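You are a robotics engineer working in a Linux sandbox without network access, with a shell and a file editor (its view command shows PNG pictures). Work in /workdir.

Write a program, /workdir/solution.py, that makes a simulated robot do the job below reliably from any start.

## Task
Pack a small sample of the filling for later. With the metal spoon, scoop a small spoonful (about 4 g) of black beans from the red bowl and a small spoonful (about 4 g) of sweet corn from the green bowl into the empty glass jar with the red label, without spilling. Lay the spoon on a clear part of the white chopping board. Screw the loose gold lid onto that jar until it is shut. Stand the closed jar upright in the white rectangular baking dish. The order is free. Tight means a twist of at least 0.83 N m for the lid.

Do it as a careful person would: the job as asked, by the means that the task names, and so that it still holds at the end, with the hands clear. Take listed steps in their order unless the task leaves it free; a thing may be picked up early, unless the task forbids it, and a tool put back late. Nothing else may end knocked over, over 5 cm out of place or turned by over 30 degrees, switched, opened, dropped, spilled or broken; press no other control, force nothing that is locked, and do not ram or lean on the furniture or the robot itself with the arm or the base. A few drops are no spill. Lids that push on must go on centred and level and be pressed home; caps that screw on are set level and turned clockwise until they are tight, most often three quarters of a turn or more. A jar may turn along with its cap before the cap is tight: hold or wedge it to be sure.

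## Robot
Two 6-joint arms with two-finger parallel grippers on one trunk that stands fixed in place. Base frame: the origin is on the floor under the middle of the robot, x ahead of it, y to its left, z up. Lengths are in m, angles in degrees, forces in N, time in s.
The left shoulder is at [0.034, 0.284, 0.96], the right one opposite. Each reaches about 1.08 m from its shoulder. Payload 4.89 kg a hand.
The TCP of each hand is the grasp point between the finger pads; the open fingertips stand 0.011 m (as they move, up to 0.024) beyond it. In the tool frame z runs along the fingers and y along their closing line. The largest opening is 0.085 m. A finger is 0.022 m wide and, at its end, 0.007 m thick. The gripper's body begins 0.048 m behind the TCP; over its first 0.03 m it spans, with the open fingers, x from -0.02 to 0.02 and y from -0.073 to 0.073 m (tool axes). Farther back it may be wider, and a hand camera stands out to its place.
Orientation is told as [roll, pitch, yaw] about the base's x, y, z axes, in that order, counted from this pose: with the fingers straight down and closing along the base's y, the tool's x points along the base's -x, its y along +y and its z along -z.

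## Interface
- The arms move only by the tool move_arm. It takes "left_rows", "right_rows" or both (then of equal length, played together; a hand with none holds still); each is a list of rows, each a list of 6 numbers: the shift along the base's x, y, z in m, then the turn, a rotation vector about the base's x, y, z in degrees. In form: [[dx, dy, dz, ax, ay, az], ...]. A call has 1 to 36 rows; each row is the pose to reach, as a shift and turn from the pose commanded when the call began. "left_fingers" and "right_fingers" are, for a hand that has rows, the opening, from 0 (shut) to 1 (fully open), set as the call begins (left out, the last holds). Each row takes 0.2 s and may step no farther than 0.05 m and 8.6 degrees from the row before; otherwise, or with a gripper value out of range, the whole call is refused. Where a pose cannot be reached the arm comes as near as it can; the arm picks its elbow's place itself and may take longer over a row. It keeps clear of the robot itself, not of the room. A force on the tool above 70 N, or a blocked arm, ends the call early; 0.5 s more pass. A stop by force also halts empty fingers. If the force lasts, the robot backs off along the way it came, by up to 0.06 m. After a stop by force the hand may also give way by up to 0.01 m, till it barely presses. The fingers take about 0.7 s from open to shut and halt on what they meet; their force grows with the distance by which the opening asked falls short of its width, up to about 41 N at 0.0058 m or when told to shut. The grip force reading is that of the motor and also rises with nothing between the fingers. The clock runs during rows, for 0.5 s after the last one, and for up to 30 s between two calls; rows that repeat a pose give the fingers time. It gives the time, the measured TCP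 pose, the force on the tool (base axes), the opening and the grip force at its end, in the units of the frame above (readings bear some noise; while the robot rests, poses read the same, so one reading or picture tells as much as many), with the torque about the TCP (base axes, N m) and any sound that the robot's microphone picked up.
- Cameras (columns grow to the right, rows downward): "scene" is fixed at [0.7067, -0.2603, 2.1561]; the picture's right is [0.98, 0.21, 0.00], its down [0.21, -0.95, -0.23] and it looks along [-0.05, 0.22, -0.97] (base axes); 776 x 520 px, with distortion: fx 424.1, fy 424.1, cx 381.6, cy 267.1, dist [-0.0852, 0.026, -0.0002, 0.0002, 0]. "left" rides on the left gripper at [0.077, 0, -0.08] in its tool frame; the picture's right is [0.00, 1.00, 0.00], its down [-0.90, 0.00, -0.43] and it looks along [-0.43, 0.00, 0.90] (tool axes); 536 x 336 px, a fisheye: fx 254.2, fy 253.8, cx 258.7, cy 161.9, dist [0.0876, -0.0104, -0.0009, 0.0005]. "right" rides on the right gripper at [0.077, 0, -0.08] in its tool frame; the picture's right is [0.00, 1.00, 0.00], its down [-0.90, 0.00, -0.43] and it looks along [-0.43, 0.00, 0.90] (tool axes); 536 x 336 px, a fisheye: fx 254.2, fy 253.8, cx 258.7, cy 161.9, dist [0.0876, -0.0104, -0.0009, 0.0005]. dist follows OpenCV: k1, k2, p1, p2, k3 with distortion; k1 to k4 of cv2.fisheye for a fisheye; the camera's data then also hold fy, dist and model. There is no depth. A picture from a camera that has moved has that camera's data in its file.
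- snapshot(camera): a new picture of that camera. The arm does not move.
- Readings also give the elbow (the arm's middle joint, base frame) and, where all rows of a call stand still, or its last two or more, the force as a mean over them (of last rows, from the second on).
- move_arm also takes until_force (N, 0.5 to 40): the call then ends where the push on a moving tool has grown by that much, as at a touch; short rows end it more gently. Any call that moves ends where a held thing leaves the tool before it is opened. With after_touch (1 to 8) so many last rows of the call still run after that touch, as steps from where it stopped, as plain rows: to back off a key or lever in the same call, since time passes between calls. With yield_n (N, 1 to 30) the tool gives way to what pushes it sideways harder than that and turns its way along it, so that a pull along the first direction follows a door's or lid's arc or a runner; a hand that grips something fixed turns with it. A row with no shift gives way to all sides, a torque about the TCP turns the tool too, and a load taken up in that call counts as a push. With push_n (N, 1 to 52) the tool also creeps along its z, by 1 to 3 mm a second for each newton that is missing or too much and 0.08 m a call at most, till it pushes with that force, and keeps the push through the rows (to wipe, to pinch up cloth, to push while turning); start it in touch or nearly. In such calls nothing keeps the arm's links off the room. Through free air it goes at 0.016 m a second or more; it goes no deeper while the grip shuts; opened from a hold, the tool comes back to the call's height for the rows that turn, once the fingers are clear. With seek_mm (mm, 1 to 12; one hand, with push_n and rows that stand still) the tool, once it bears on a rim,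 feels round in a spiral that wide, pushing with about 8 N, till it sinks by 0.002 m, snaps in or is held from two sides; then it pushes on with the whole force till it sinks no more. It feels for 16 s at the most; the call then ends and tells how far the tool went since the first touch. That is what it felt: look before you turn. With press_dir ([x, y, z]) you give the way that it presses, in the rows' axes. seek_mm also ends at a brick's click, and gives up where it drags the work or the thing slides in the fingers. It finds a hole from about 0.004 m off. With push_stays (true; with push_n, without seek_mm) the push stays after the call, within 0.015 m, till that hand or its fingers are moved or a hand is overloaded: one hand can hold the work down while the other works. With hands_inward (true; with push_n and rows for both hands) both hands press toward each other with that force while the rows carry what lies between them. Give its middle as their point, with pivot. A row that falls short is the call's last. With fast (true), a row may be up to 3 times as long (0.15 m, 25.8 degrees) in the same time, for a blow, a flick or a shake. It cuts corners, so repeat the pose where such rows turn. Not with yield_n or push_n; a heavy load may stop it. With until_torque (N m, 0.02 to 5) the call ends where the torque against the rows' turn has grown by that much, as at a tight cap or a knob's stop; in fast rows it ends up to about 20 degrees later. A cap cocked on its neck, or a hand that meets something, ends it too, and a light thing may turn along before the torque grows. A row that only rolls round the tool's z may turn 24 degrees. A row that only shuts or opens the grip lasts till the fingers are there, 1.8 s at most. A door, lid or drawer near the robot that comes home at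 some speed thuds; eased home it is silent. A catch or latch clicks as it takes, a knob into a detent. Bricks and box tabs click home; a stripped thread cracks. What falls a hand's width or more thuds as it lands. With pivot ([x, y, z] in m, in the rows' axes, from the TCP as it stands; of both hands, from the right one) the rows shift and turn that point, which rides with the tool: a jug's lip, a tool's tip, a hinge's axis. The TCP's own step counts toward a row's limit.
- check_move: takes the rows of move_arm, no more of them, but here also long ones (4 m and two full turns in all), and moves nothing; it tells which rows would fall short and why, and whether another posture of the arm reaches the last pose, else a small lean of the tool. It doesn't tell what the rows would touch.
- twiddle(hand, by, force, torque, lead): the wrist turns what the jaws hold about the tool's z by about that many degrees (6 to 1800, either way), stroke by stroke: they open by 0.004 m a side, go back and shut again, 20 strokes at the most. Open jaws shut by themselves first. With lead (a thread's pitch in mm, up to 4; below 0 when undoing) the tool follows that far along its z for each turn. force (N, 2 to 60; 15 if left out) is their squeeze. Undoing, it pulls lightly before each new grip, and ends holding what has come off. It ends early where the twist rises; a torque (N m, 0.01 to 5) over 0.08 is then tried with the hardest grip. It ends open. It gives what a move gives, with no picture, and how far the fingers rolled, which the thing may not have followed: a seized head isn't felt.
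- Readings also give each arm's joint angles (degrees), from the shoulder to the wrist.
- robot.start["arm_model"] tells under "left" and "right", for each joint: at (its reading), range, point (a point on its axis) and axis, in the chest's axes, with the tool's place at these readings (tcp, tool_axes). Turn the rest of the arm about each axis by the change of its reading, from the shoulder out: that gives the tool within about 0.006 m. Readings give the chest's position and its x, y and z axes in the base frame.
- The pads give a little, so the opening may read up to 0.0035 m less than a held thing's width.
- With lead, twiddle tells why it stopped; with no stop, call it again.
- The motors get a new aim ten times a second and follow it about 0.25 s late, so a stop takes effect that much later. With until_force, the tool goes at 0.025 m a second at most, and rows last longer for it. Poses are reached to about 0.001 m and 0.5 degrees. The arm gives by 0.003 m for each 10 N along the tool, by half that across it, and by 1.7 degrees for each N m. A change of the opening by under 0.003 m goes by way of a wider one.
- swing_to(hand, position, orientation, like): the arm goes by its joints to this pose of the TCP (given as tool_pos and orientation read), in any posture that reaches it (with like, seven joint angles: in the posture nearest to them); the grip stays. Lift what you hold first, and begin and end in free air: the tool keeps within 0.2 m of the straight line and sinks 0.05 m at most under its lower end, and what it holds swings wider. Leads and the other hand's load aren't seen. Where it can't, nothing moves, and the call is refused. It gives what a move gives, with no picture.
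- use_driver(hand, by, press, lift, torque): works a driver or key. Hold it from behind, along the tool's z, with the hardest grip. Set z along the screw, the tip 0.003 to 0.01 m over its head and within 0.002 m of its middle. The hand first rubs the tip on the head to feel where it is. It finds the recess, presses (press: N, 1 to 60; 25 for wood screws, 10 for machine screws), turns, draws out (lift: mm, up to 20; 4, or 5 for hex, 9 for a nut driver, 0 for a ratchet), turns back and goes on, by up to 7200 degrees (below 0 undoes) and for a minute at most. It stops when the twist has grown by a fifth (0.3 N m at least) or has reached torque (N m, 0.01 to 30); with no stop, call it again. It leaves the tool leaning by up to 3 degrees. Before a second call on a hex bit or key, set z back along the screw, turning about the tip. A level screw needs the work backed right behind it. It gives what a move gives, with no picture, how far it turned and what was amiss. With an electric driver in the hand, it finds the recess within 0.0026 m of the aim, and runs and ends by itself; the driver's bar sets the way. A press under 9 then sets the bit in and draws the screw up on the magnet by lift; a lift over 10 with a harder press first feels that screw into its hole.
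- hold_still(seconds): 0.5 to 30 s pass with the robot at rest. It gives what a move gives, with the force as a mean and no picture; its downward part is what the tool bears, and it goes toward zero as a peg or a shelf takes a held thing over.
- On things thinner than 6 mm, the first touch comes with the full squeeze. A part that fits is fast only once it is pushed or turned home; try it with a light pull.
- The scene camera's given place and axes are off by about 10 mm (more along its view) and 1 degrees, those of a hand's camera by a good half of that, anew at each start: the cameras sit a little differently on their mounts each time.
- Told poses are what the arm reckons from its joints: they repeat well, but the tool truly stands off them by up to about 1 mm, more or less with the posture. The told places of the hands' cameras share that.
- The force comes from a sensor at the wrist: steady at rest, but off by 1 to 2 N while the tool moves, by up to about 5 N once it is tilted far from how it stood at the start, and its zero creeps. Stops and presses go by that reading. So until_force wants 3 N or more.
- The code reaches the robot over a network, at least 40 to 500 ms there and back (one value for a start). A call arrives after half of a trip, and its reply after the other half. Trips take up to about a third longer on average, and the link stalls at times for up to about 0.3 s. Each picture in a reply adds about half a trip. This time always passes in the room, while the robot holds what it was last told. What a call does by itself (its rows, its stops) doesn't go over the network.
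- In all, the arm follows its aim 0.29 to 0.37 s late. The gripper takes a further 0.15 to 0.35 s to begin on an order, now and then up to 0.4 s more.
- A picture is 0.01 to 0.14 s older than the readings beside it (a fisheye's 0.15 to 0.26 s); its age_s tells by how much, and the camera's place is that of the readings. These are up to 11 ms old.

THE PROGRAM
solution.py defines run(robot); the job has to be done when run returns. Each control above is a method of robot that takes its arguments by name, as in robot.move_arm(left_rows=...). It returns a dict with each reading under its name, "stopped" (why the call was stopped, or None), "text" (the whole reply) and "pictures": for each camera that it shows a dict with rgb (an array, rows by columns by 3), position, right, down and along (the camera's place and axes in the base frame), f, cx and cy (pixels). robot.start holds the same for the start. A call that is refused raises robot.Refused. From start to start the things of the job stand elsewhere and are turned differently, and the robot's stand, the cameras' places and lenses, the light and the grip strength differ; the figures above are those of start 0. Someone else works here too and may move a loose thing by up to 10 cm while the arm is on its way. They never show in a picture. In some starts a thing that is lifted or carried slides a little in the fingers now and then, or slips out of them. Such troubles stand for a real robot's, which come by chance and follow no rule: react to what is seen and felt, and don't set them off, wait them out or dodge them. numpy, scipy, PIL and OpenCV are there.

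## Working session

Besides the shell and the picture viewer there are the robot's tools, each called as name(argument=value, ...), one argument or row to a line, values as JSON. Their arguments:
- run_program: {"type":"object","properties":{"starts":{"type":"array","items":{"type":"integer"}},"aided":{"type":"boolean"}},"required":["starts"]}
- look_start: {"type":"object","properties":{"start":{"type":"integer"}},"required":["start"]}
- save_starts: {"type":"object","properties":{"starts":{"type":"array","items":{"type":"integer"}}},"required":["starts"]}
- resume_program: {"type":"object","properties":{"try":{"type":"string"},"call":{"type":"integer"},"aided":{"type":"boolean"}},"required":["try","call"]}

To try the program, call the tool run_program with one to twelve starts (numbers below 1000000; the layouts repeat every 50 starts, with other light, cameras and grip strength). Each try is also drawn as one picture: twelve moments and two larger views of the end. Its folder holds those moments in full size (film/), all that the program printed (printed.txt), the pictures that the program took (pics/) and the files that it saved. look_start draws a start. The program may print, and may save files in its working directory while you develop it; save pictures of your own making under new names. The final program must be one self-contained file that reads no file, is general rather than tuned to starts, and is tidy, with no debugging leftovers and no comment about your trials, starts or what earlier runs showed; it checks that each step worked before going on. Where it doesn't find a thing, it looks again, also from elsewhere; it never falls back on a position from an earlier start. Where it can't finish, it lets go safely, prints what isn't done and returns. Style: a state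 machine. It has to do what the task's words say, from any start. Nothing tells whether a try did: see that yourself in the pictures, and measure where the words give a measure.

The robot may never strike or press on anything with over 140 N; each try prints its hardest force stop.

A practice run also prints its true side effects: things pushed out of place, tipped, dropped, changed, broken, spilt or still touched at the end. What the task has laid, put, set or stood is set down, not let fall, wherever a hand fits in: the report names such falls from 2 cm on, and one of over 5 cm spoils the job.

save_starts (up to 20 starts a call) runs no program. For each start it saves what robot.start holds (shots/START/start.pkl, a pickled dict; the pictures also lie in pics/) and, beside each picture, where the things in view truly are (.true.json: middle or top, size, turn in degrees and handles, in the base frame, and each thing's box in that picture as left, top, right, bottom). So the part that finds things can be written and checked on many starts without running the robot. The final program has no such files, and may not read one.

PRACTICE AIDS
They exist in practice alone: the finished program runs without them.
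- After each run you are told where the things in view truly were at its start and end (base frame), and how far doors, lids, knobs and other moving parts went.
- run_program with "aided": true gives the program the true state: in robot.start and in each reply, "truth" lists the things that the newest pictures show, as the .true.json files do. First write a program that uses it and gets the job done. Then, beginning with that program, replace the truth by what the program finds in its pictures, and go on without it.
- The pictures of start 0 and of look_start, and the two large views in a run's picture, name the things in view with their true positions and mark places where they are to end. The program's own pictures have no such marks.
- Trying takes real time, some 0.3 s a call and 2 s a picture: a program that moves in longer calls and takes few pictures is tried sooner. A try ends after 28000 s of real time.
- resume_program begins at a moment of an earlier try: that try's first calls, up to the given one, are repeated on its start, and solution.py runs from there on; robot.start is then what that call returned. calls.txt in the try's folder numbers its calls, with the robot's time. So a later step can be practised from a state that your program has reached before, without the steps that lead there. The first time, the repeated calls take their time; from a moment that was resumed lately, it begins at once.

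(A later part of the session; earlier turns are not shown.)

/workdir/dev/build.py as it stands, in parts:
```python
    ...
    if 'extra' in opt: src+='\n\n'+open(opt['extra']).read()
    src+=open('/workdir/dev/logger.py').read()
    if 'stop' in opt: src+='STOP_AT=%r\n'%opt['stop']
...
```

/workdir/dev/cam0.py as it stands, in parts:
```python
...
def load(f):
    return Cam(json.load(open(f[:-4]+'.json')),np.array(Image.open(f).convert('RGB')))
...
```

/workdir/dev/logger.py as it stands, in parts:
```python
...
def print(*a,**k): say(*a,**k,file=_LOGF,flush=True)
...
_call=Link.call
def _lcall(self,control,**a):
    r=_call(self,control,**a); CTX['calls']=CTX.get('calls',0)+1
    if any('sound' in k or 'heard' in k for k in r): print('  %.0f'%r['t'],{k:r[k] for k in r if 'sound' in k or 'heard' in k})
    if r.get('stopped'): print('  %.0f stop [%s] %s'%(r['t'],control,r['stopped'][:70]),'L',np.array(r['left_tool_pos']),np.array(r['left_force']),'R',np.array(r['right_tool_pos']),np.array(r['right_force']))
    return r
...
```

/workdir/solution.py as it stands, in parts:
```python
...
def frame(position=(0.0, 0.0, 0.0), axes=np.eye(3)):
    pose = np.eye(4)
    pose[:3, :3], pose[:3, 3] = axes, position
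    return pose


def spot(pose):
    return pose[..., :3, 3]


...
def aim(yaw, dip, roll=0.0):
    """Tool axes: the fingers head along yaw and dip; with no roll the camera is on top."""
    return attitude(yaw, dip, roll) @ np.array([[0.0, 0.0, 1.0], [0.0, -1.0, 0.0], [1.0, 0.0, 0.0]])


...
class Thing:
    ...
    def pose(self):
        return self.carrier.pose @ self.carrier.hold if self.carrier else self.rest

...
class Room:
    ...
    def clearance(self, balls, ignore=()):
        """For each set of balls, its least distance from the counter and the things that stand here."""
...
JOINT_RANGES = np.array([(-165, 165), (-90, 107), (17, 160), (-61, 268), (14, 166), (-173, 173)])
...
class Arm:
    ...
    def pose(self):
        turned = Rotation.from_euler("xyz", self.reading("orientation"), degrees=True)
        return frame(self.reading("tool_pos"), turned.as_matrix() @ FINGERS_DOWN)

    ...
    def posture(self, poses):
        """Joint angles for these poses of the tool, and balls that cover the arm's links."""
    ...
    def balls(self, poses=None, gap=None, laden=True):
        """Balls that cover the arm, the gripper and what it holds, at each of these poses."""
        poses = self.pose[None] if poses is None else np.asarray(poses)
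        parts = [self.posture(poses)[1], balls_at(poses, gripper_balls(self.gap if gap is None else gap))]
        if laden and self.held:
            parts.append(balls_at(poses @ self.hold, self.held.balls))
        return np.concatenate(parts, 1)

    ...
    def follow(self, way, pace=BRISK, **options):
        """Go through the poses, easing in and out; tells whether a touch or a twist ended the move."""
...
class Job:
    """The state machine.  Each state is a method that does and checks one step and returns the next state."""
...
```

run_program(
  starts=[60,57,58,63],
  aided=true,
)

```text
start 60: the program ran to its end; ended at 325 s after 107 calls; force stops 0; side effects: none; picture: runs/017_start60/film.png
truly, at the start (base frame, m): spoon middle [0.657, 0.524, 0.919], turned -5.0 degrees; bean bowl middle [0.595, 0.359, 0.947], turned 6.0 degrees; sauce jar middle [0.646, 0.152, 0.989], turned 171.0 degrees; corn bowl middle [0.697, -0.122, 0.946], turned 11.0 degrees; chopping board top [0.96, -0.27, 0.919], turned -88.0 degrees; dish top [0.949, 0.213, 0.916], turned 66.0 degrees; lid middle [0.6, -0.3, 0.917], turned -90.0 degrees
truly, at the end (base frame, m): spoon middle [0.883, -0.229, 0.928], turned 77.0 degrees; bean bowl middle [0.595, 0.359, 0.947], turned 6.0 degrees; sauce jar middle [0.926, 0.226, 0.995], turned -106.0 degrees; corn bowl middle [0.697, -0.122, 0.946], turned 11.0 degrees; chopping board top [0.96, -0.27, 0.919], turned -88.0 degrees; dish top [0.949, 0.213, 0.916], turned 66.0 degrees
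truly, parts that move: top drawer unit drawer slides from 0 (shut) to 475 (open) mm: 0 at the start, 0 to 0 on the way, 0 at the end; dial turns from 0 (shut) to 355 (open) degrees: 0 at the start, 0 to 0 on the way, 0 at the end
['beans in the jar', 'corn in the jar', 'jar in the dish', 'lid tight', 'spoon on the board']

start 57: the program ran to its end; ended at 262 s after 118 calls; force stops 0; side effects: none; picture: runs/017_start57/film.png
truly, at the start (base frame, m): spoon middle [0.618, 0.378, 0.919], turned 171.0 degrees; bean bowl middle [0.668, 0.109, 0.947], turned -87.0 degrees; sauce jar middle [0.537, -0.19, 0.989], turned -150.0 degrees; corn bowl middle [0.715, -0.345, 0.946], turned 91.0 degrees; chopping board top [0.96, -0.27, 0.919], turned -88.0 degrees; dish top [0.968, 0.171, 0.916], turned -116.0 degrees; lid middle [0.6, -0.3, 0.917], turned -90.0 degrees
truly, at the end (base frame, m): spoon middle [0.897, -0.239, 0.928], turned 71.0 degrees; bean bowl middle [0.668, 0.109, 0.947], turned -87.0 degrees; sauce jar middle [0.537, -0.191, 0.989], turned -149.0 degrees; corn bowl middle [0.716, -0.345, 0.946], turned 90.0 degrees; chopping board top [0.96, -0.27, 0.919], turned -88.0 degrees; dish top [0.968, 0.171, 0.916], turned -116.0 degrees; lid middle [0.6, -0.3, 0.917], turned -90.0 degrees; jalapeno piece middle [0.906, -0.31, 0.922], turned -85.0 degrees; jalapeno piece middle [0.906, -0.318, 0.922], turned -93.0 degrees; jalapeno piece middle [0.911, -0.326, 0.921], turned -91.0 degrees; jalapeno piece middle [0.912, -0.331, 0.923], turned -91.0 degrees; jalapeno piece middle [0.916, -0.296, 0.928], turned -124.0 degrees; jalapeno piece middle [0.915, -0.313, 0.922], turned -88.0 degrees; jalapeno piece middle [0.917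, -0.295, 0.922], turned -90.0 degrees; jalapeno piece middle [0.915, -0.338, 0.922], turned -91.0 degrees; jalapeno piece middle [0.921, -0.312, 0.928], turned -113.0 degrees
truly, parts that move: top drawer unit drawer slides from 0 (shut) to 475 (open) mm: 0 at the start, 0 to 0 on the way, 0 at the end
['beans in the jar', 'corn in the jar', 'spoon on the board']

start 58: the program ran to its end; ended at 270 s after 100 calls; force stops 0; side effects: none; picture: runs/017_start58/film.png
truly, at the start (base frame, m): spoon middle [0.612, 0.396, 0.919], turned 83.0 degrees; bean bowl middle [0.476, 0.431, 0.947], turned 141.0 degrees; sauce jar middle [0.438, -0.142, 0.989], turned 100.0 degrees; corn bowl middle [0.596, -0.052, 0.946], turned -107.0 degrees; chopping board top [0.86, -0.22, 0.919], turned -88.0 degrees; dish top [0.86, 0.218, 0.916], turned 163.0 degrees; lid middle [0.5, -0.25, 0.917], turned -90.0 degrees
truly, at the end (base frame, m): spoon middle [0.784, -0.179, 0.928], turned 78.0 degrees; bean bowl middle [0.476, 0.431, 0.947], turned 141.0 degrees; sauce jar middle [0.856, 0.202, 0.995], turned 155.0 degrees; corn bowl middle [0.596, -0.052, 0.946], turned -107.0 degrees; chopping board top [0.86, -0.22, 0.919], turned -88.0 degrees; lid middle [0.856, 0.202, 1.071], turned 138.0 degrees; jalapeno piece middle [0.887, -0.14, 0.923], turned -90.0 degrees; jalapeno piece middle [0.887, -0.159, 0.924], turned -90.0 degrees; baking dish middle [0.86, 0.218, 0.94], turned 163.0 degrees; chopping board middle [0.86, -0.2, 0.914], turned -88.0 degrees; lid middle [1.185, 0.035, 1.004], turned -102.0 degrees; lid middle [1.2, -0.05, 1.004], turned -85.0 degrees; cumin jar middle [1.185, 0.035, 0.96], turned -102.0 degrees; whole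 jalapeno middle [1.024, -0.259, 0.922], turned -92.0 degrees; chilli jar middle [1.2, -0.05, 0.96], turned -85.0 degrees; mushroom piece middle [1.155, -0.192, 0.926], turned -154.0 degrees
truly, parts that move: top drawer unit drawer slides from 0 (shut) to 475 (open) mm: 0 at the start, 0 to 0 on the way, 0 at the end; second drawer unit drawer slides from 0 (shut) to 475 (open) mm: 0 at the start, 0 to 0 on the way, 0 at the end; gas range front left knob turns from 0 (shut) to 160 (open) degrees: 0 at the start, 0 to 0 on the way, 0 at the end; dial turns from 0 (shut) to 355 (open) degrees: 0 at the start, 0 to 0 on the way, 0 at the end
['beans in the jar', 'corn in the jar', 'jar in the dish', 'lid tight', 'spoon on the board']

start 63: the program ran to its end; ended at 208 s after 102 calls; force stops 0; side effects: none; picture: runs/017_start63/film.png
truly, at the start (base frame, m): spoon middle [0.638, 0.454, 0.919], turned 85.0 degrees; bean bowl middle [0.683, 0.143, 0.947], turned -111.0 degrees; sauce jar middle [0.614, -0.008, 0.989], turned 179.0 degrees; corn bowl middle [0.678, -0.24, 0.946], turned -2.0 degrees; chopping board top [0.96, -0.32, 0.919], turned -88.0 degrees; dish top [0.89, 0.174, 0.916], turned -87.0 degrees
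truly, at the end (base frame, m): spoon middle [0.881, -0.28, 0.928], turned 78.0 degrees; bean bowl middle [0.683, 0.143, 0.947], turned -111.0 degrees; sauce jar middle [0.614, -0.008, 0.989], turned 179.0 degrees; corn bowl middle [0.678, -0.24, 0.946], turned -2.0 degrees; chopping board top [0.96, -0.32, 0.919], turned -88.0 degrees; dish top [0.89, 0.174, 0.916], turned -87.0 degrees; lid middle [0.6, -0.35, 0.917], turned -90.0 degrees; silicone spatula middle [0.98, -0.652, 0.917], turned 0.0 degrees; jalapeno piece middle [0.941, -0.377, 0.923], turned -90.0 degrees; frying pan middle [0.65, -0.801, 0.998], turned -90.0 degrees; chopping board middle [0.96, -0.3, 0.914], turned -88.0 degrees
truly, parts that move: kitchen scale tare button slides from 0 (shut) to 2 (open) mm: -0 at the start, -0 to -0 on the way, -0 at the end
['beans in the jar', 'corn in the jar', 'spoon on the board']
```

```bash
cd /workdir; for k in 60 57; do echo "#### $k"; grep -v "^  [0-9]* locate \(board\|dish\|bean\|corn\).* views \[8, 9\]" runs/017_start$k/log.txt | cut -c1-210; done
```

```text
#### 60
== survey t=0 call=0
  calibrated z 0.9094 1951 [  3.5   5.9  14.9 -18.7   6.3  -3.7] [-1.3  2.3 -3.   1.6  0.7  5.6]
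  42 locate jar True views [8, 9] best 1.07 rest 1.07 0.33 0.31 [0.6475 0.152 ] 0 err [1.5 0. ]
  42 locate lid True views [8, 9] best 0.97 rest 0.97 0.41 0.36 [ 0.5992 -0.3022] 0 err [-0.8 -2.2]
  42 locate spoon True views [8, 9] best 0.95 rest 0.95 0.83 0.77 [0.6603 0.5232] -5 err [ 3.3 -0.8]
== pick_spoon t=42 call=18
  69 locate spoon True views [10] best 1.11 rest 1.11 1.11 0.43 [0.6588 0.5227] -5 err [ 1.8 -1.3]
== pass_spoon t=79 call=25
  96 held spoon off [-1.9  0.2  0.4] tilt 15 gap 0.0076
  96 refit spoon 0.74 views [11, 12] shift [-0.8 -1.5 -0.9] turn [ 0.  -0.8  0.7] err [ 1.7  0.8 -1.6]
== lay_spoon t=107 call=34
  115 locate board True views [13] best 1.15 rest 1.15 1.15 0.75 [ 0.9613 -0.2507] 92 err [ 1.3 19.3]
  131 held spoon off [-0.5  1.   1. ] tilt 23 gap 0.0124
  131 locate board True views [14] best 1.14 rest 1.14 1.14 0.78 [ 0.961 -0.251] 92 err [ 1. 19.]
  131 refit spoon 1.12 views [14, 15] shift [-0.  -0.4 -0.5] turn [0.  0.  0.3] err [ 1.3 -0.4 -1.5]
  148 locate spoon True views [16, 17] best 1.24 rest 1.24 1.06 0.58 [ 0.8844 -0.2282] 77 err [1.4 0.8]
== hold_jar t=148 call=49
  160 own view jar 0.44 moved [ 0.5 -0.5  0. ] err [ 2.  -0.5]
  164 own view jar 0.45 moved [-0.8 -0.5  0. ] err [ 1.2 -1. ]
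  177 stop [move_arm] stopped in row 11 (left hand): the force on the tool changed by as muc L [0.6016 0.1442 0.9986] [-0.7 -2.1  3.1] R [ 0.8567 -0.329   1.0248] [ 2.5 -2.2  0.5]
== pick_lid t=177 call=59
  182 locate lid True views [20] best 1.14 rest 1.14 1.14 0.10 [ 0.599  -0.2995] 0 err [-1.   0.5]
  193 held lid off [0.8 0.7 0.5] tilt 0 gap 0.0608
== set_lid t=193 call=66
  201 held lid off [ 1.7  0.9 -0.1] tilt 0 gap 0.0608
  206 stop [move_arm] stopped in row 7 (right hand): the force on the tool changed by as muc L [0.6016 0.1442 0.9986] [-0.6 -2.   2. ] R [0.5993 0.1409 1.0904] [0.8 0.3 0.8]
lid at -9.863294897294317e-05 [0.8 0.3 0.8]
  210 stop [move_arm] stopped in row 1 (right hand): it sank and bears again, or is held fro L [0.6013 0.1442 0.9985] [-1.5 -2.2  1.9] R [0.5999 0.1397 1.0827] [0.8 0.3 1.9]
lid at 0.007602833635322215 [0.8 0.3 1.9] [-0.03  0.02  0.  ] [ 0.0002 -0.0009 -0.0076]
lid at 0.007901590198725605 [-2.5 -1.5  5.5] [-0.1   0.11  0.07]
lid at 0.0084026647466664 [-3.1  0.8  5.7] [-0.09  0.11  0.06]
lid at 0.008804174555397726 [-4.6  2.2  7.4] [-0.03  0.19  0.  ]
lid at 0.009299568785815504 [-2.   4.3  5.3] [0.03 0.37 0.05]
== tighten t=222 call=75
  246 stop [twiddle] the twist at the wrist rose to the torque asked for L [0.6015 0.1441 0.9989] [-0.9 -2.7  3. ] R [0.5995 0.1398 1.0791] [ 0.8  0.4 -0.2]
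turned 241.0 the twist at the wrist rose to the torque asked for ['stopped', 'text', 't', 'chest position', 'chest axes', 'fingers rolled', 'strokes', 'truth', 'pictures']
== grip_jar t=259 call=84
  264 locate dish True views [24] best 1.20 rest 1.20 1.20 0.61 [0.9496 0.2121] 66 err [ 0.6 -0.9]
  272 own view jar 0.56 moved [-5.9 -9.6 -0. ] err [-6.  -7.4]
  276 own view jar 0.64 moved [1.3 0.6 0. ] err [-4.7 -6.8]
  282 held jar off [-7.8 -0.1  0.3] tilt 0 gap 0.0748
== carry_jar t=285 call=95
  296 locate dish True views [28] best 1.04 rest 1.04 1.04 0.62 [0.9493 0.2122] 66 err [ 0.3 -0.8]
  296 held jar off [-7.5  0.9  0.3] tilt 0 gap 0.0748
  304 stop [move_arm] stopped in row 11 (left hand): the force on the tool changed by as muc L [0.927  0.2253 1.0138] [ 2.1 -1.4  0.5] R [0.8401 0.0243 1.1544] [ 3.1 -1.8 -0.5]
  319 locate jar True views [30] best 1.13 rest 1.12 1.05 0.66 [0.9263 0.2253] 0 err [ 0.3 -0.7]
end t=324
#### 57
== survey t=0 call=0
  calibrated z 0.9098 1994 [ 4.6 -3.4  3.3  6.  -8.   0.3] [ 2.3  2.3  0.9 -8.8  7.4  6.5]
  38 locate jar True views [8, 9] best 0.98 rest 0.98 0.30 0.29 [ 0.5382 -0.1907] 0 err [ 1.2 -0.7]
  38 locate lid True views [8, 9] best 0.99 rest 0.99 0.39 0.34 [ 0.6008 -0.3032] 0 err [ 0.8 -3.2]
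  38 locate spoon True views [8, 9] best 0.98 rest 0.98 0.61 0.60 [0.6182 0.3769] 172 err [ 0.2 -1.1]
== pick_spoon t=38 call=18
  58 locate spoon True views [10] best 1.07 rest 1.07 1.07 0.51 [0.619  0.3775] 171 err [ 1.  -0.5]
pick_spoon: the spoon is not squarely between the fingers
== recover t=65 call=23
  77 locate spoon True views [11] best 1.00 rest 1.00 0.74 0.63 [0.6297 0.4484] 169 err [-1.3 -0.6]
== pick_spoon t=77 call=31
  82 locate spoon True views [12] best 0.94 rest 0.94 0.94 0.51 [0.6324 0.4491] 167 err [1.4 0.1]
== pass_spoon t=91 call=37
  100 held spoon off [ 0.1 -1.2 -0.6] tilt 20 gap 0.0076
  100 refit spoon 0.60 views [13, 14] shift [ 8.6 -1.5  0.3] turn [-0.  -5.6  0.7] err [-0.4  7.6 -1.2]
== lay_spoon t=110 call=45
  115 locate board True views [15] best 1.16 rest 1.16 1.16 0.74 [ 0.9608 -0.2512] 92 err [ 0.8 18.8]
  131 held spoon off [-6.7  1.4  0.3] tilt 31 gap 0.0120
  131 locate board True views [16] best 1.13 rest 1.13 1.13 0.84 [ 0.9605 -0.2512] 92 err [ 0.5 18.8]
  131 refit spoon 0.64 views [16, 17] shift [-14.1   1.   -1.1] turn [0.  0.3 0.7] err [-1.2 -7.2  1.4]
  145 locate spoon True views [18, 19] best 0.95 rest 0.95 0.75 0.52 [ 0.8987 -0.2388] 72 err [1.7 0.2]
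== hold_jar t=145 call=60
  152 own view jar 0.47 moved [0.7 1.  0. ] err [2.  0.3]
  155 own view jar 0.52 moved [-3.  -1.8  0. ] err [-1.  -1.5]
== pick_lid t=160 call=66
  165 locate lid True views [22] best 1.08 rest 1.08 1.08 0.28 [ 0.599  -0.3002] 0 err [-1.  -0.2]
  169 locate lid True views [23] best 1.24 rest 1.23 1.23 0.23 [ 0.601  -0.2982] 0 err [1.  1.8]
  174 stop [move_arm] stopped in row 5 (right hand): the force on the tool changed by as muc L [ 0.5386 -0.1888  0.9995] [ 0.4 -0.1  1.2] R [ 0.6012 -0.2978  0.9463] [-1.6  0.2  0.7]
pick_lid: the lid or something else is under a finger
== recover t=174 call=72
  181 locate lid True views [24] best 1.15 rest 1.15 1.15 0.45 [ 0.6022 -0.3022] 0 err [ 2.2 -2.2]
== pick_lid t=181 call=77
  187 locate lid True views [25] best 1.06 rest 1.06 1.06 0.28 [ 0.5988 -0.2997] 0 err [-1.2  0.3]
  191 locate lid True views [26] best 1.24 rest 1.23 1.23 0.23 [ 0.601  -0.2985] 0 err [1.  1.5]
  196 stop [move_arm] stopped in row 4 (right hand): the force on the tool changed by as muc L [ 0.5386 -0.1888  0.9995] [0.3 0.5 0.9] R [ 0.6014 -0.2987  0.9476] [-0.9  0.5 -0.2]
pick_lid: the lid or something else is under a finger
== recover t=196 call=83
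  203 locate lid True views [27] best 1.17 rest 1.17 1.17 0.41 [ 0.5995 -0.301 ] 0 err [-0.5 -1. ]
== pick_lid t=203 call=88
  208 locate lid True views [28] best 1.19 rest 1.18 1.18 0.25 [ 0.5992 -0.3015] 0 err [-0.8 -1.5]
  212 stop [move_arm] stopped in row 5 (right hand): the force on the tool changed by as muc L [ 0.5387 -0.1888  0.9995] [0.3 0.1 1.1] R [ 0.599  -0.3017  0.945 ] [-0.6  0.2 -0.7]
pick_lid: the lid or something else is under a finger
== recover t=212 call=92
  220 locate lid True views [29] best 1.17 rest 1.17 1.17 0.41 [ 0.6    -0.3012] 0 err [ 0.  -1.2]
== pick_lid t=220 call=97
  225 locate lid True views [30] best 1.21 rest 1.21 1.21 0.24 [ 0.6022 -0.299 ] 0 err [2.2 1. ]
  229 locate lid True views [31] best 1.22 rest 1.22 1.22 0.20 [ 0.601  -0.2985] 0 err [1.  1.5]
  233 stop [move_arm] stopped in row 5 (right hand): the force on the tool changed by as muc L [ 0.5386 -0.1888  0.9994] [0.5 0.6 1.1] R [ 0.6011 -0.2983  0.9455] [-0.8  0.5  0.3]
pick_lid: the lid or something else is under a finger
== recover t=233 call=103
  240 locate lid True views [32] best 1.17 rest 1.17 1.17 0.44 [ 0.6022 -0.3022] 0 err [ 2.2 -2.2]
== pick_lid t=240 call=108
  246 locate lid True views [33] best 1.09 rest 1.09 1.09 0.28 [ 0.5985 -0.299 ] 0 err [-1.5  1. ]
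  251 locate lid True views [34] best 1.23 rest 1.23 1.23 0.19 [ 0.6012 -0.2985] 0 err [1.2 1.5]
  255 stop [move_arm] stopped in row 5 (right hand): the force on the tool changed by as muc L [ 0.5386 -0.1888  0.9994] [-0.1 -0.1  1.3] R [ 0.6014 -0.2983  0.9458] [-1.   0.   0.2]
pick_lid: the lid or something else is under a finger
== give_up t=255 call=114
Not done: lid tight, jar in the dish
end t=262
```

```bash
cd /workdir; for k in 58 63; do echo "#### $k"; grep -v "^  [0-9]* locate .* views \[8, 9\]" runs/017_start$k/log.txt | cut -c1-190; done
```

```text
#### 58
== survey t=0 call=0
  calibrated z 0.9090 2665 [ 6.3 -0.4 -0.1 -1.9 -6.7 -1.3] [  1.4  -4.8 -14.1   3.4  -2.2   0.5]
== pick_spoon t=38 call=18
  57 locate spoon True views [10] best 1.23 rest 1.23 1.23 0.48 [0.6122 0.398 ] 83 err [0.2 2. ]
== pass_spoon t=66 call=24
  74 held spoon off [-2.5 -0.2  0.6] tilt 16 gap 0.0076
  74 refit spoon 0.88 views [11, 12] shift [ 0.3 -0.7 -1. ] turn [-0.  -2.   0.8] err [ 0.3  2.  -2.1]
== lay_spoon t=84 call=32
  90 locate board True views [13] best 1.15 rest 1.15 1.15 0.81 [ 0.8605 -0.1979] 92 err [ 0.5 22.1]
  105 held spoon off [-5.2 -0.3 -8.8] tilt 32 gap 0.0119
  105 locate board True views [14] best 1.12 rest 1.12 1.12 0.77 [ 0.8608 -0.1984] 92 err [ 0.8 21.6]
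  105 refit spoon 1.07 views [14, 15] shift [ -2.6  -0.4 -10.6] turn [ 0.   9.  -0.3] err [ 0.7  2.9 -3.2]
  121 locate spoon True views [16, 17] best 1.14 rest 1.14 0.94 0.52 [ 0.7838 -0.1764] 78 err [-0.2  2.6]
== hold_jar t=121 call=47
  128 own view jar 0.58 moved [0.3 1.8 0. ] err [-0.2  2.3]
  131 own view jar 0.60 moved [1.2 0.  0. ] err [1.  2.3]
== pick_lid t=137 call=53
  141 locate lid True views [20] best 1.08 rest 1.08 1.08 0.40 [ 0.4972 -0.248 ] 0 err [-2.8  2. ]
  150 held lid off [2.5 0.8 2.3] tilt 0 gap 0.0599
== set_lid t=150 call=60
  156 held lid off [2.8 0.1 2.2] tilt 0 gap 0.0599
  161 stop [move_arm] stopped in row 6 (right hand): the force on the tool changed by as muc L [ 0.4348 -0.1388  0.9983] [-2.5  2.  -1.1] R [ 0.4389 -0.1395  1.0887] [ 0.3 -0.1  1.1]
lid at 0.0010017989024242446 [ 0.3 -0.1  1.1]
  168 stop [move_arm] stopped in row 1 (right hand): it sank and bears again, or is held fro L [ 0.4347 -0.1388  0.9983] [-3.3  1.7 -1. ] R [ 0.4394 -0.1424  1.0807] [0.6 0.5 1.7]
lid at 0.009004985554950995 [0.6 0.5 1.7] [ 0.05 -0.01  0.02] [ 0.0005 -0.003  -0.009 ]
lid at 0.009402541719646162 [-4.   1.6  5.3] [ 0.11 -0.07  0.06]
lid at 0.009598387568839462 [-4.1  2.2  6.1] [ 0.13 -0.02  0.08]
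lid at 0.009987365334683806 [-2.9  6.7  3.7] [ 0.23 -0.42  0.04]
lid at 0.01038476641909103 [-0.9  6.9  5.6] [ 0.01 -0.3   0.07]
== tighten t=178 call=69
  201 stop [twiddle] the twist at the wrist rose to the torque asked for L [ 0.435  -0.1389  0.998 ] [-3.2  1.6 -0.5] R [ 0.4402 -0.1414  1.0788] [ 0.  -0.3  0.3]
turned 261.0 the twist at the wrist rose to the torque asked for ['stopped', 'text', 't', 'chest position', 'chest axes', 'fingers rolled', 'strokes', 'truth', 'pictures']
== grip_jar t=212 call=78
  218 locate dish True views [24] best 1.20 rest 1.20 1.20 0.50 [0.8594 0.2205] 163 err [-0.6  2.5]
  227 own view jar 0.63 moved [ 1.7  2.2 -0. ] err [-1.2  2.4]
  230 own view jar 0.63 moved [-0.2  0.   0. ] err [-1.4  2.4]
  236 held jar off [ 2.6 -1.   1.3] tilt 0 gap 0.0732
== carry_jar t=238 call=89
  250 locate dish True views [28] best 0.97 rest 0.96 0.96 0.60 [0.8609 0.2174] 164 err [ 0.9 -0.6]
  250 held jar off [ 2.  -0.4 -5.1] tilt 0 gap 0.0732
  257 stop [move_arm] stopped in row 8 (left hand): the force on the tool changed by as much L [0.8497 0.196  1.0181] [-1.1 -1.7 -0.1] R [0.8589 0.0036 1.1543] [-3.   0.9  0.5]
  266 locate jar True views [30] best 1.16 rest 1.15 1.10 0.67 [0.8562 0.2048] 0 err [0.2 2.8]
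end t=270
#### 63
== survey t=0 call=0
  calibrated z 0.9097 1794 [ 1.7 -1.6  1.2  7.6  0.1 -4.1] [-1.4  0.9  6.4  8.7 -6.3 -6.4]
== pick_spoon t=39 call=18
  58 locate spoon False views [10] best 0.76 rest 0.76 0.51 0.47 
pick_spoon: the spoon is not to be seen at its place
== recover t=58 call=20
  71 locate spoon True views [11] best 1.06 rest 1.06 0.62 0.59 [0.6708 0.5079] 83 err [-1.2  1.9]
== pick_spoon t=71 call=28
  75 locate spoon True views [12] best 0.99 rest 0.88 0.88 0.44 [0.6708 0.5062] 83 err [-1.2  0.2]
== pass_spoon t=84 call=34
  93 held spoon off [-0.8  0.7  0.2] tilt 19 gap 0.0076
  93 refit spoon 0.90 views [13, 14] shift [-1.   1.1 -4.5] turn [-0.   2.9 -0.2] err [-0.3 -1.  -4.6]
== lay_spoon t=102 call=42
  110 locate board True views [15] best 1.16 rest 1.16 1.16 0.75 [ 0.959  -0.3007] 92 err [-1.  19.3]
  127 held spoon off [-0.3 -1.9  4.3] tilt 23 gap 0.0120
  127 locate board True views [16] best 1.14 rest 1.14 1.14 0.79 [ 0.9588 -0.3007] 92 err [-1.2 19.3]
  127 refit spoon 0.84 views [16, 17] shift [ 2.2 -0.8  1.7] turn [ 0.  -5.4 -0.7] err [-1.   0.8 -3. ]
  141 locate spoon True views [18, 19] best 1.17 rest 1.17 0.96 0.57 [ 0.8802 -0.2794] 78 err [-0.8  0.6]
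== hold_jar t=141 call=57
  147 own view jar 0.70 moved [3.  3.5 0. ] err [1.5 2.8]
  150 own view jar 0.70 moved [0. 0. 0.] err [1.5 2.8]
hold_jar: the jar is not between the fingers
== recover t=154 call=63
recover: the left arm fell short of its goal
== recover t=165 call=70
== hold_jar t=172 call=76
hold_jar: the left arm fell short of its goal
== recover t=174 call=77
== hold_jar t=182 call=83
hold_jar: the left arm fell short of its goal
== recover t=183 call=84
== hold_jar t=191 call=90
hold_jar: the left arm fell short of its goal
== recover t=193 call=91
== hold_jar t=201 call=97
hold_jar: the left arm fell short of its goal
== give_up t=202 call=98
Not done: lid tight, jar in the dish
end t=208
```

```bash
cd /workdir; sed -n '56,80p' runs/017_start63/calls.txt | cut -c1-200; ls runs/017_start63/film
```

```text
56 140.8 s move_arm
57 141.6 s snapshot
58 147.2 s move_arm
59 148.1 s snapshot
60 149.6 s move_arm
61 150.4 s snapshot
62 151.7 s move_arm
63 153.7 s move_arm
64 154.8 s move_arm
65 156.7 s move_arm
66 157.8 s move_arm
67 159.4 s move_arm
68 161.3 s move_arm
69 163.2 s move_arm
70 164.7 s move_arm
71 165.8 s move_arm
72 167.6 s move_arm
73 168.7 s move_arm
74 169.8 s move_arm
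75 171.0 s move_arm
76 172.1 s move_arm
77 173.8 s move_arm
78 174.8 s move_arm
79 176.7 s move_arm
80 177.8 s move_arm
00_0s.png
01_13s.png
02_39s.png
03_63s.png
04_78s.png
05_93s.png
06_116s.png
07_134s.png
08_150s.png
09_168s.png
10_197s.png
11_208s.png
```

View /workdir/runs/017_start63/film.png

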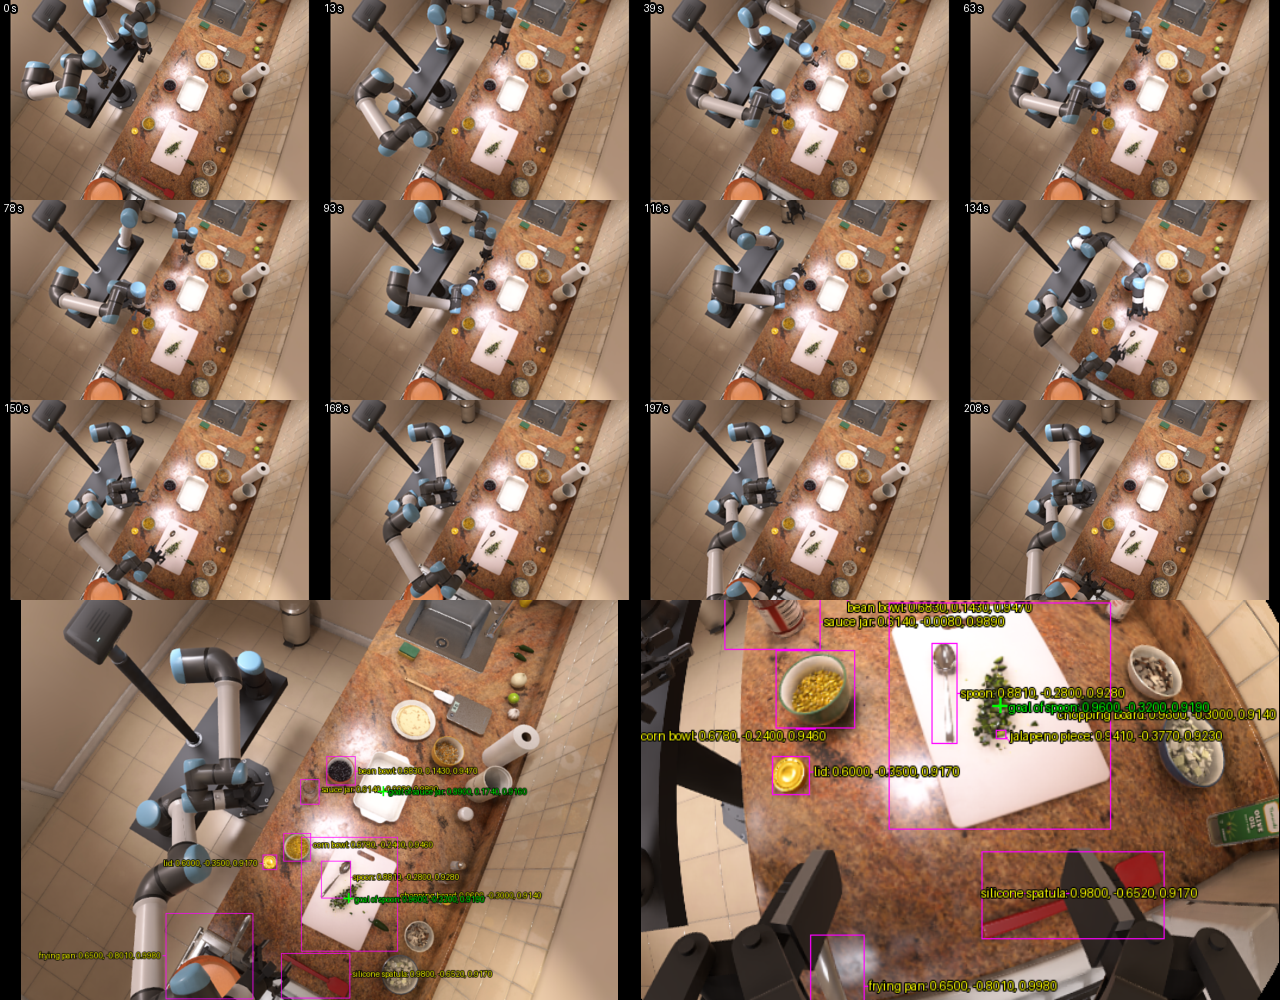

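```bash
cd /workdir; python3 - <<'E'
p='dev/logger.py'; s=open(p).read()
s=s.replace("""    if r.get('stopped'): print(""","""    if control=='move_arm' and not r.get('stopped') and 'push_n' not in a:
        for n in('left','right'):
            if n+'_rows' in a:
                miss=np.array(r[n+'_tool_pos'])-before[n+'_tool_pos']-np.array(a[n+'_rows'][-1][:3])
                if np.linalg.norm(miss)>0.003: print('  %.0f SHORT %s miss %s at %s %s q %s'%(r['t'],n,(miss*1000).round(),r[n+'_tool_pos'],r[n+'_orientation'],r[n+'_joint angles']),[l for l in r['text'].splitlines() if not l.startswith(('left_','right_','t:','chest'))])
    if r.get('stopped'): print(""").replace("    r=_call(self,control,**a); CTX","    before=self.readings; r=_call(self,control,**a); CTX")
open(p,'w').write(s)
E
cat > /tmp/probe.py <<'E'
import numpy as np
def run(robot):
    r=robot.start
    print(r['left_tool_pos'],r['left_orientation'],r['left_joint angles'],r['left_elbow'],r['right_joint angles'],r['right_elbow'])
    from scipy.spatial.transform import Rotation
    z=Rotation.from_euler('xyz',r['left_orientation'],True).as_matrix()@np.array([0,0,-1.0])
    for d in (0.055,-0.03,-0.06):
        c=robot.check_move(left_rows=[list(z*d)+[0,0,0]]); print(d,c['text'][:600]); 
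    print({k:v for k,v in c.items() if k not in('text','pictures','truth')})
E
cp /tmp/probe.py solution.py
```

```text
(no output)
```

resume_program(
  try="017_start63",
  call=61,
)

```text
start 63: the program ran to its end; ended at 152 s after 3 calls; force stops 0; side effects: none; picture: runs/018_start63/film.png
truly, at the start (base frame, m): spoon middle [0.638, 0.454, 0.919], turned 85.0 degrees; bean bowl middle [0.683, 0.143, 0.947], turned -111.0 degrees; sauce jar middle [0.614, -0.008, 0.989], turned 179.0 degrees; corn bowl middle [0.678, -0.24, 0.946], turned -2.0 degrees; chopping board top [0.96, -0.32, 0.919], turned -88.0 degrees; dish top [0.89, 0.174, 0.916], turned -87.0 degrees
truly, at the end (base frame, m): spoon middle [0.881, -0.28, 0.928], turned 78.0 degrees; bean bowl middle [0.683, 0.143, 0.947], turned -111.0 degrees; sauce jar middle [0.614, -0.008, 0.989], turned 179.0 degrees; corn bowl middle [0.678, -0.24, 0.946], turned -2.0 degrees; chopping board top [0.96, -0.32, 0.919], turned -88.0 degrees; dish top [0.89, 0.174, 0.916], turned -87.0 degrees; jalapeno piece middle [0.906, -0.368, 0.922], turned -93.0 degrees; jalapeno piece middle [0.912, -0.381, 0.923], turned -91.0 degrees; jalapeno piece middle [0.906, -0.36, 0.922], turned -85.0 degrees; jalapeno piece middle [0.921, -0.362, 0.928], turned -113.0 degrees; jalapeno piece middle [0.915, -0.388, 0.922], turned -91.0 degrees; jalapeno piece middle [0.916, -0.346, 0.928], turned -124.0 degrees; jalapeno piece middle [0.915, -0.363, 0.922], turned -88.0 degrees; jalapeno piece middle [0.924, -0.37, 0.926], turned -82.0 degrees; jalapeno piece middle [0.922, -0.353, 0.926], turned -78.0 degrees; jalapeno piece middle [0.933, -0.365, 0.932], turned -87.0 degrees
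truly, parts that move: top drawer unit drawer slides from 0 (shut) to 475 (open) mm: 0 at the start, 0 to 0 on the way, 0 at the end; second drawer unit drawer slides from 0 (shut) to 475 (open) mm: 0 at the start, 0 to 0 on the way, 0 at the end
[0.5437, -0.0642, 1.0315] [0.1, -67.3, 42.1] [52.5, 34.9, 0.0, 80.0, 104.0, 156.9, 101.8] [0.202, 0.223, 1.3091] [-18.4, 38.7, 0.0, 62.4, 98.2, 49.9, 85.3] [0.315, -0.4969, 1.292]
0.055 left hand would fall short: row 1 (row 1: the arm would meet the robot's body; short by 0.055 m and 0.0 degrees; no clear posture reaches the last pose from here; it does with the tool turned by [-10.0, 5.0, -10.0] degrees about the base axes)
-0.03 every row is in reach
-0.06 every row is in reach
{'stopped': None, 'every row is in reach': ''}
```

```bash
cd /workdir; cat dev/kin.py | head -60; python3 - <<'E'
import pickle
s=pickle.load(open('/workdir/shots/0/start.pkl','rb')); print(s['arm_model']['left']); print([k for k in s])
E
```

```text
import numpy as np
def ik(side,P,R,flip=False):
    s=1 if side=='left' else -1
    P=np.asarray(P,float).reshape(-1,3); R=np.asarray(R,float).reshape(-1,3,3)
    B=np.array([0.06,0.42*s,0.96]); Z=np.array([0,0,1.])
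    z=R[:,:,2]; x=R[:,:,0]
    W=P-0.2421*z; d=W-B
    rho=np.hypot(d[:,0],d[:,1])
    psi=np.arctan2(d[:,1],d[:,0])+s*np.arcsin(np.clip(0.134/rho,-1,1))
    u=np.c_[np.cos(psi),np.sin(psi),0*psi]; n=np.c_[-np.sin(psi),np.cos(psi),0*psi]
    a=np.cross(z,n); a/=np.linalg.norm(a,axis=1,keepdims=True)+1e-9
    q6=np.arccos(np.clip(-s*(z*n).sum(1),-1,1))
    if flip: a=-a; q6=-q6
    C=W-0.1*a+s*0.134*n
    r=((C-B)*u).sum(1); h=C[:,2]-B[2]
    c4=(r*r+h*h-0.425**2-0.392**2)/(2*0.425*0.392)
    q4=np.arccos(np.clip(c4,-1,1))
    q2=np.arctan2(r,h)-np.arctan2(0.392*np.sin(q4),0.425+0.392*np.cos(q4))
    phi=np.arctan2(-a[:,2],(a*u).sum(1))
    q5=np.degrees(q2+q4-phi); q5=(q5+76.5)%360-76.5
    q7=np.arctan2((np.cross(-a,x)*(-s*z)).sum(1),(-a*x).sum(1))
    q=np.c_[np.degrees(-s*psi),np.degrees(q2),0*psi,np.degrees(q4),q5,np.degrees(q6),np.degrees(q7)]
    return q,0.817-np.hypot(r,h),W,C
{'at': [10.87, -10.62, 0.0, 83.3, 72.66, 89.89, 10.98], 'range': [[-170.0, 170.0], [-95.0, 112.0], [0.0, 0.0], [2.0, 164.0], [-66.0, 273.0], [-170.0, 170.0], [-175.0, 175.0]], 'point': [[0.06, 0.42, 0.0], [0.034, 0.2845, 0.0], [0.034, 0.2845, 0.0], [-0.0183, 0.4279, 0.4177], [0.3492, 0.3573, 0.5345], [0.3253, 0.2326, 0.5345], [0.4234, 0.2136, 0.4344]], 'axis': [[0.0, 0.0, -1.0], [0.1886, 0.9821, 0.0], [0.0, 0.0, 0.0], [0.1886, 0.9821, 0.0], [-0.1886, -0.9821, 0.0], [0.9821, -0.1886, -0.0001], [0.0005, 0.0018, 1.0]], 'slides': [False, False, False, False, False, False, False], 'tcp': [0.4234, 0.2133, 0.2924], 'tool_axes': [[-1.0, -0.0019, 0.0005], [-0.0019, 1.0, -0.0018], [-0.0005, -0.0018, -1.0]]}
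['stopped', 'text', 't', 'left_tool_pos', 'left_orientation', 'left_force', 'left_ft_torque', 'left_finger_gap', 'left_finger_force', 'left_joint angles', 'left_elbow', 'right_tool_pos', 'right_orientation', 'right_force', 'right_ft_torque', 'right_finger_gap', 'right_finger_force', 'right_joint angles', 'right_elbow', 'chest position', 'chest axes', 'pictures', 'arm_model']
```

```bash
cd /workdir; cat > dev/x_probe.py <<'E'
import pickle,re
def fk(model,q,chest):
    T=np.eye(4)
    for j,(p,a) in enumerate(zip(model['point'],model['axis'])):
        if j==2: continue
        a=np.array(a)/np.linalg.norm(a); R=Rotation.from_rotvec(a*(q[j-(j>2)]-model['at'][j]),True).as_matrix()
        T=T@frame(np.array(p)-R@p,R)
    return frame(chest)@T@frame(model['tcp'],np.array(model['tool_axes']).T)
def run(robot):
    job=Job(robot); L,R=job.arms; rng=np.random.default_rng(1); out=[]
    R.follow([frame((0.3,-0.75,1.45),aim(-30,90))])
    M=robot.start['arm_model']['left']; c=np.array(robot.start['chest position']); q0=L.posture(L.pose[None])[0][0]
    print(np.abs(fk(M,q0,c)-L.pose).max())
    while len(out)<700:
        P=frame(rng.uniform((0.3,-0.35,0.96),(0.9,0.7,1.3)),aim(rng.uniform(-180,180),rng.uniform(0,90),rng.choice([0,180,rng.uniform(-180,180)])))
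        q=L.posture(P[None])[0][0]
        if (q<JOINT_RANGES[:,0]).any() or (q>JOINT_RANGES[:,1]).any() or job.room.clearance(L.balls(P[None]))[0]<0: continue
        if 45<q[4]<125 and q[2]<135 and rng.random()<0.85: continue
        sh=np.r_[np.linspace(0,0.6,9)[1:],np.linspace(0.6,1,25)[1:]]
        poses=np.array([fk(M,q0+s*(q-q0),c) for s in sh]); poses[-1]=P
        start=L.pose
        turns=Rotation.from_matrix(poses[:,:3,:3]@start[:3,:3].T).as_rotvec(degrees=True)
        try: r=robot.check_move(left_rows=np.hstack([spot(poses)-spot(start),turns]).tolist())
        except robot.Refused as e: print(e); continue
        out.append((poses,r['text']))
    pickle.dump(out,open('probe.pkl','wb'))
E
cat dev/parts/*.py dev/x_probe.py > solution.py
```

```text
(no output)
```

run_program(
  starts=[0],
  aided=true,
)

```text
start 0: the program ran to its end; ended at 260 s after 701 calls; force stops 0; side effects: none; picture: runs/019_start0/film.png
truly, at the start (base frame, m): spoon middle [0.528, 0.421, 0.919], turned 85.0 degrees; bean bowl middle [0.582, 0.153, 0.947], turned -169.0 degrees; sauce jar middle [0.566, 0.024, 0.989], turned 94.0 degrees; corn bowl middle [0.667, -0.171, 0.946], turned 27.0 degrees; chopping board top [0.96, -0.27, 0.919], turned -88.0 degrees; dish top [0.941, 0.169, 0.916], turned 78.0 degrees
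truly, at the end (base frame, m): spoon middle [0.528, 0.421, 0.919], turned 85.0 degrees; bean bowl middle [0.582, 0.153, 0.947], turned -169.0 degrees; sauce jar middle [0.566, 0.024, 0.989], turned 94.0 degrees; corn bowl middle [0.667, -0.171, 0.946], turned 27.0 degrees; chopping board top [0.96, -0.27, 0.919], turned -88.0 degrees; dish top [0.941, 0.169, 0.916], turned 78.0 degrees
0.00020836318577812944
```

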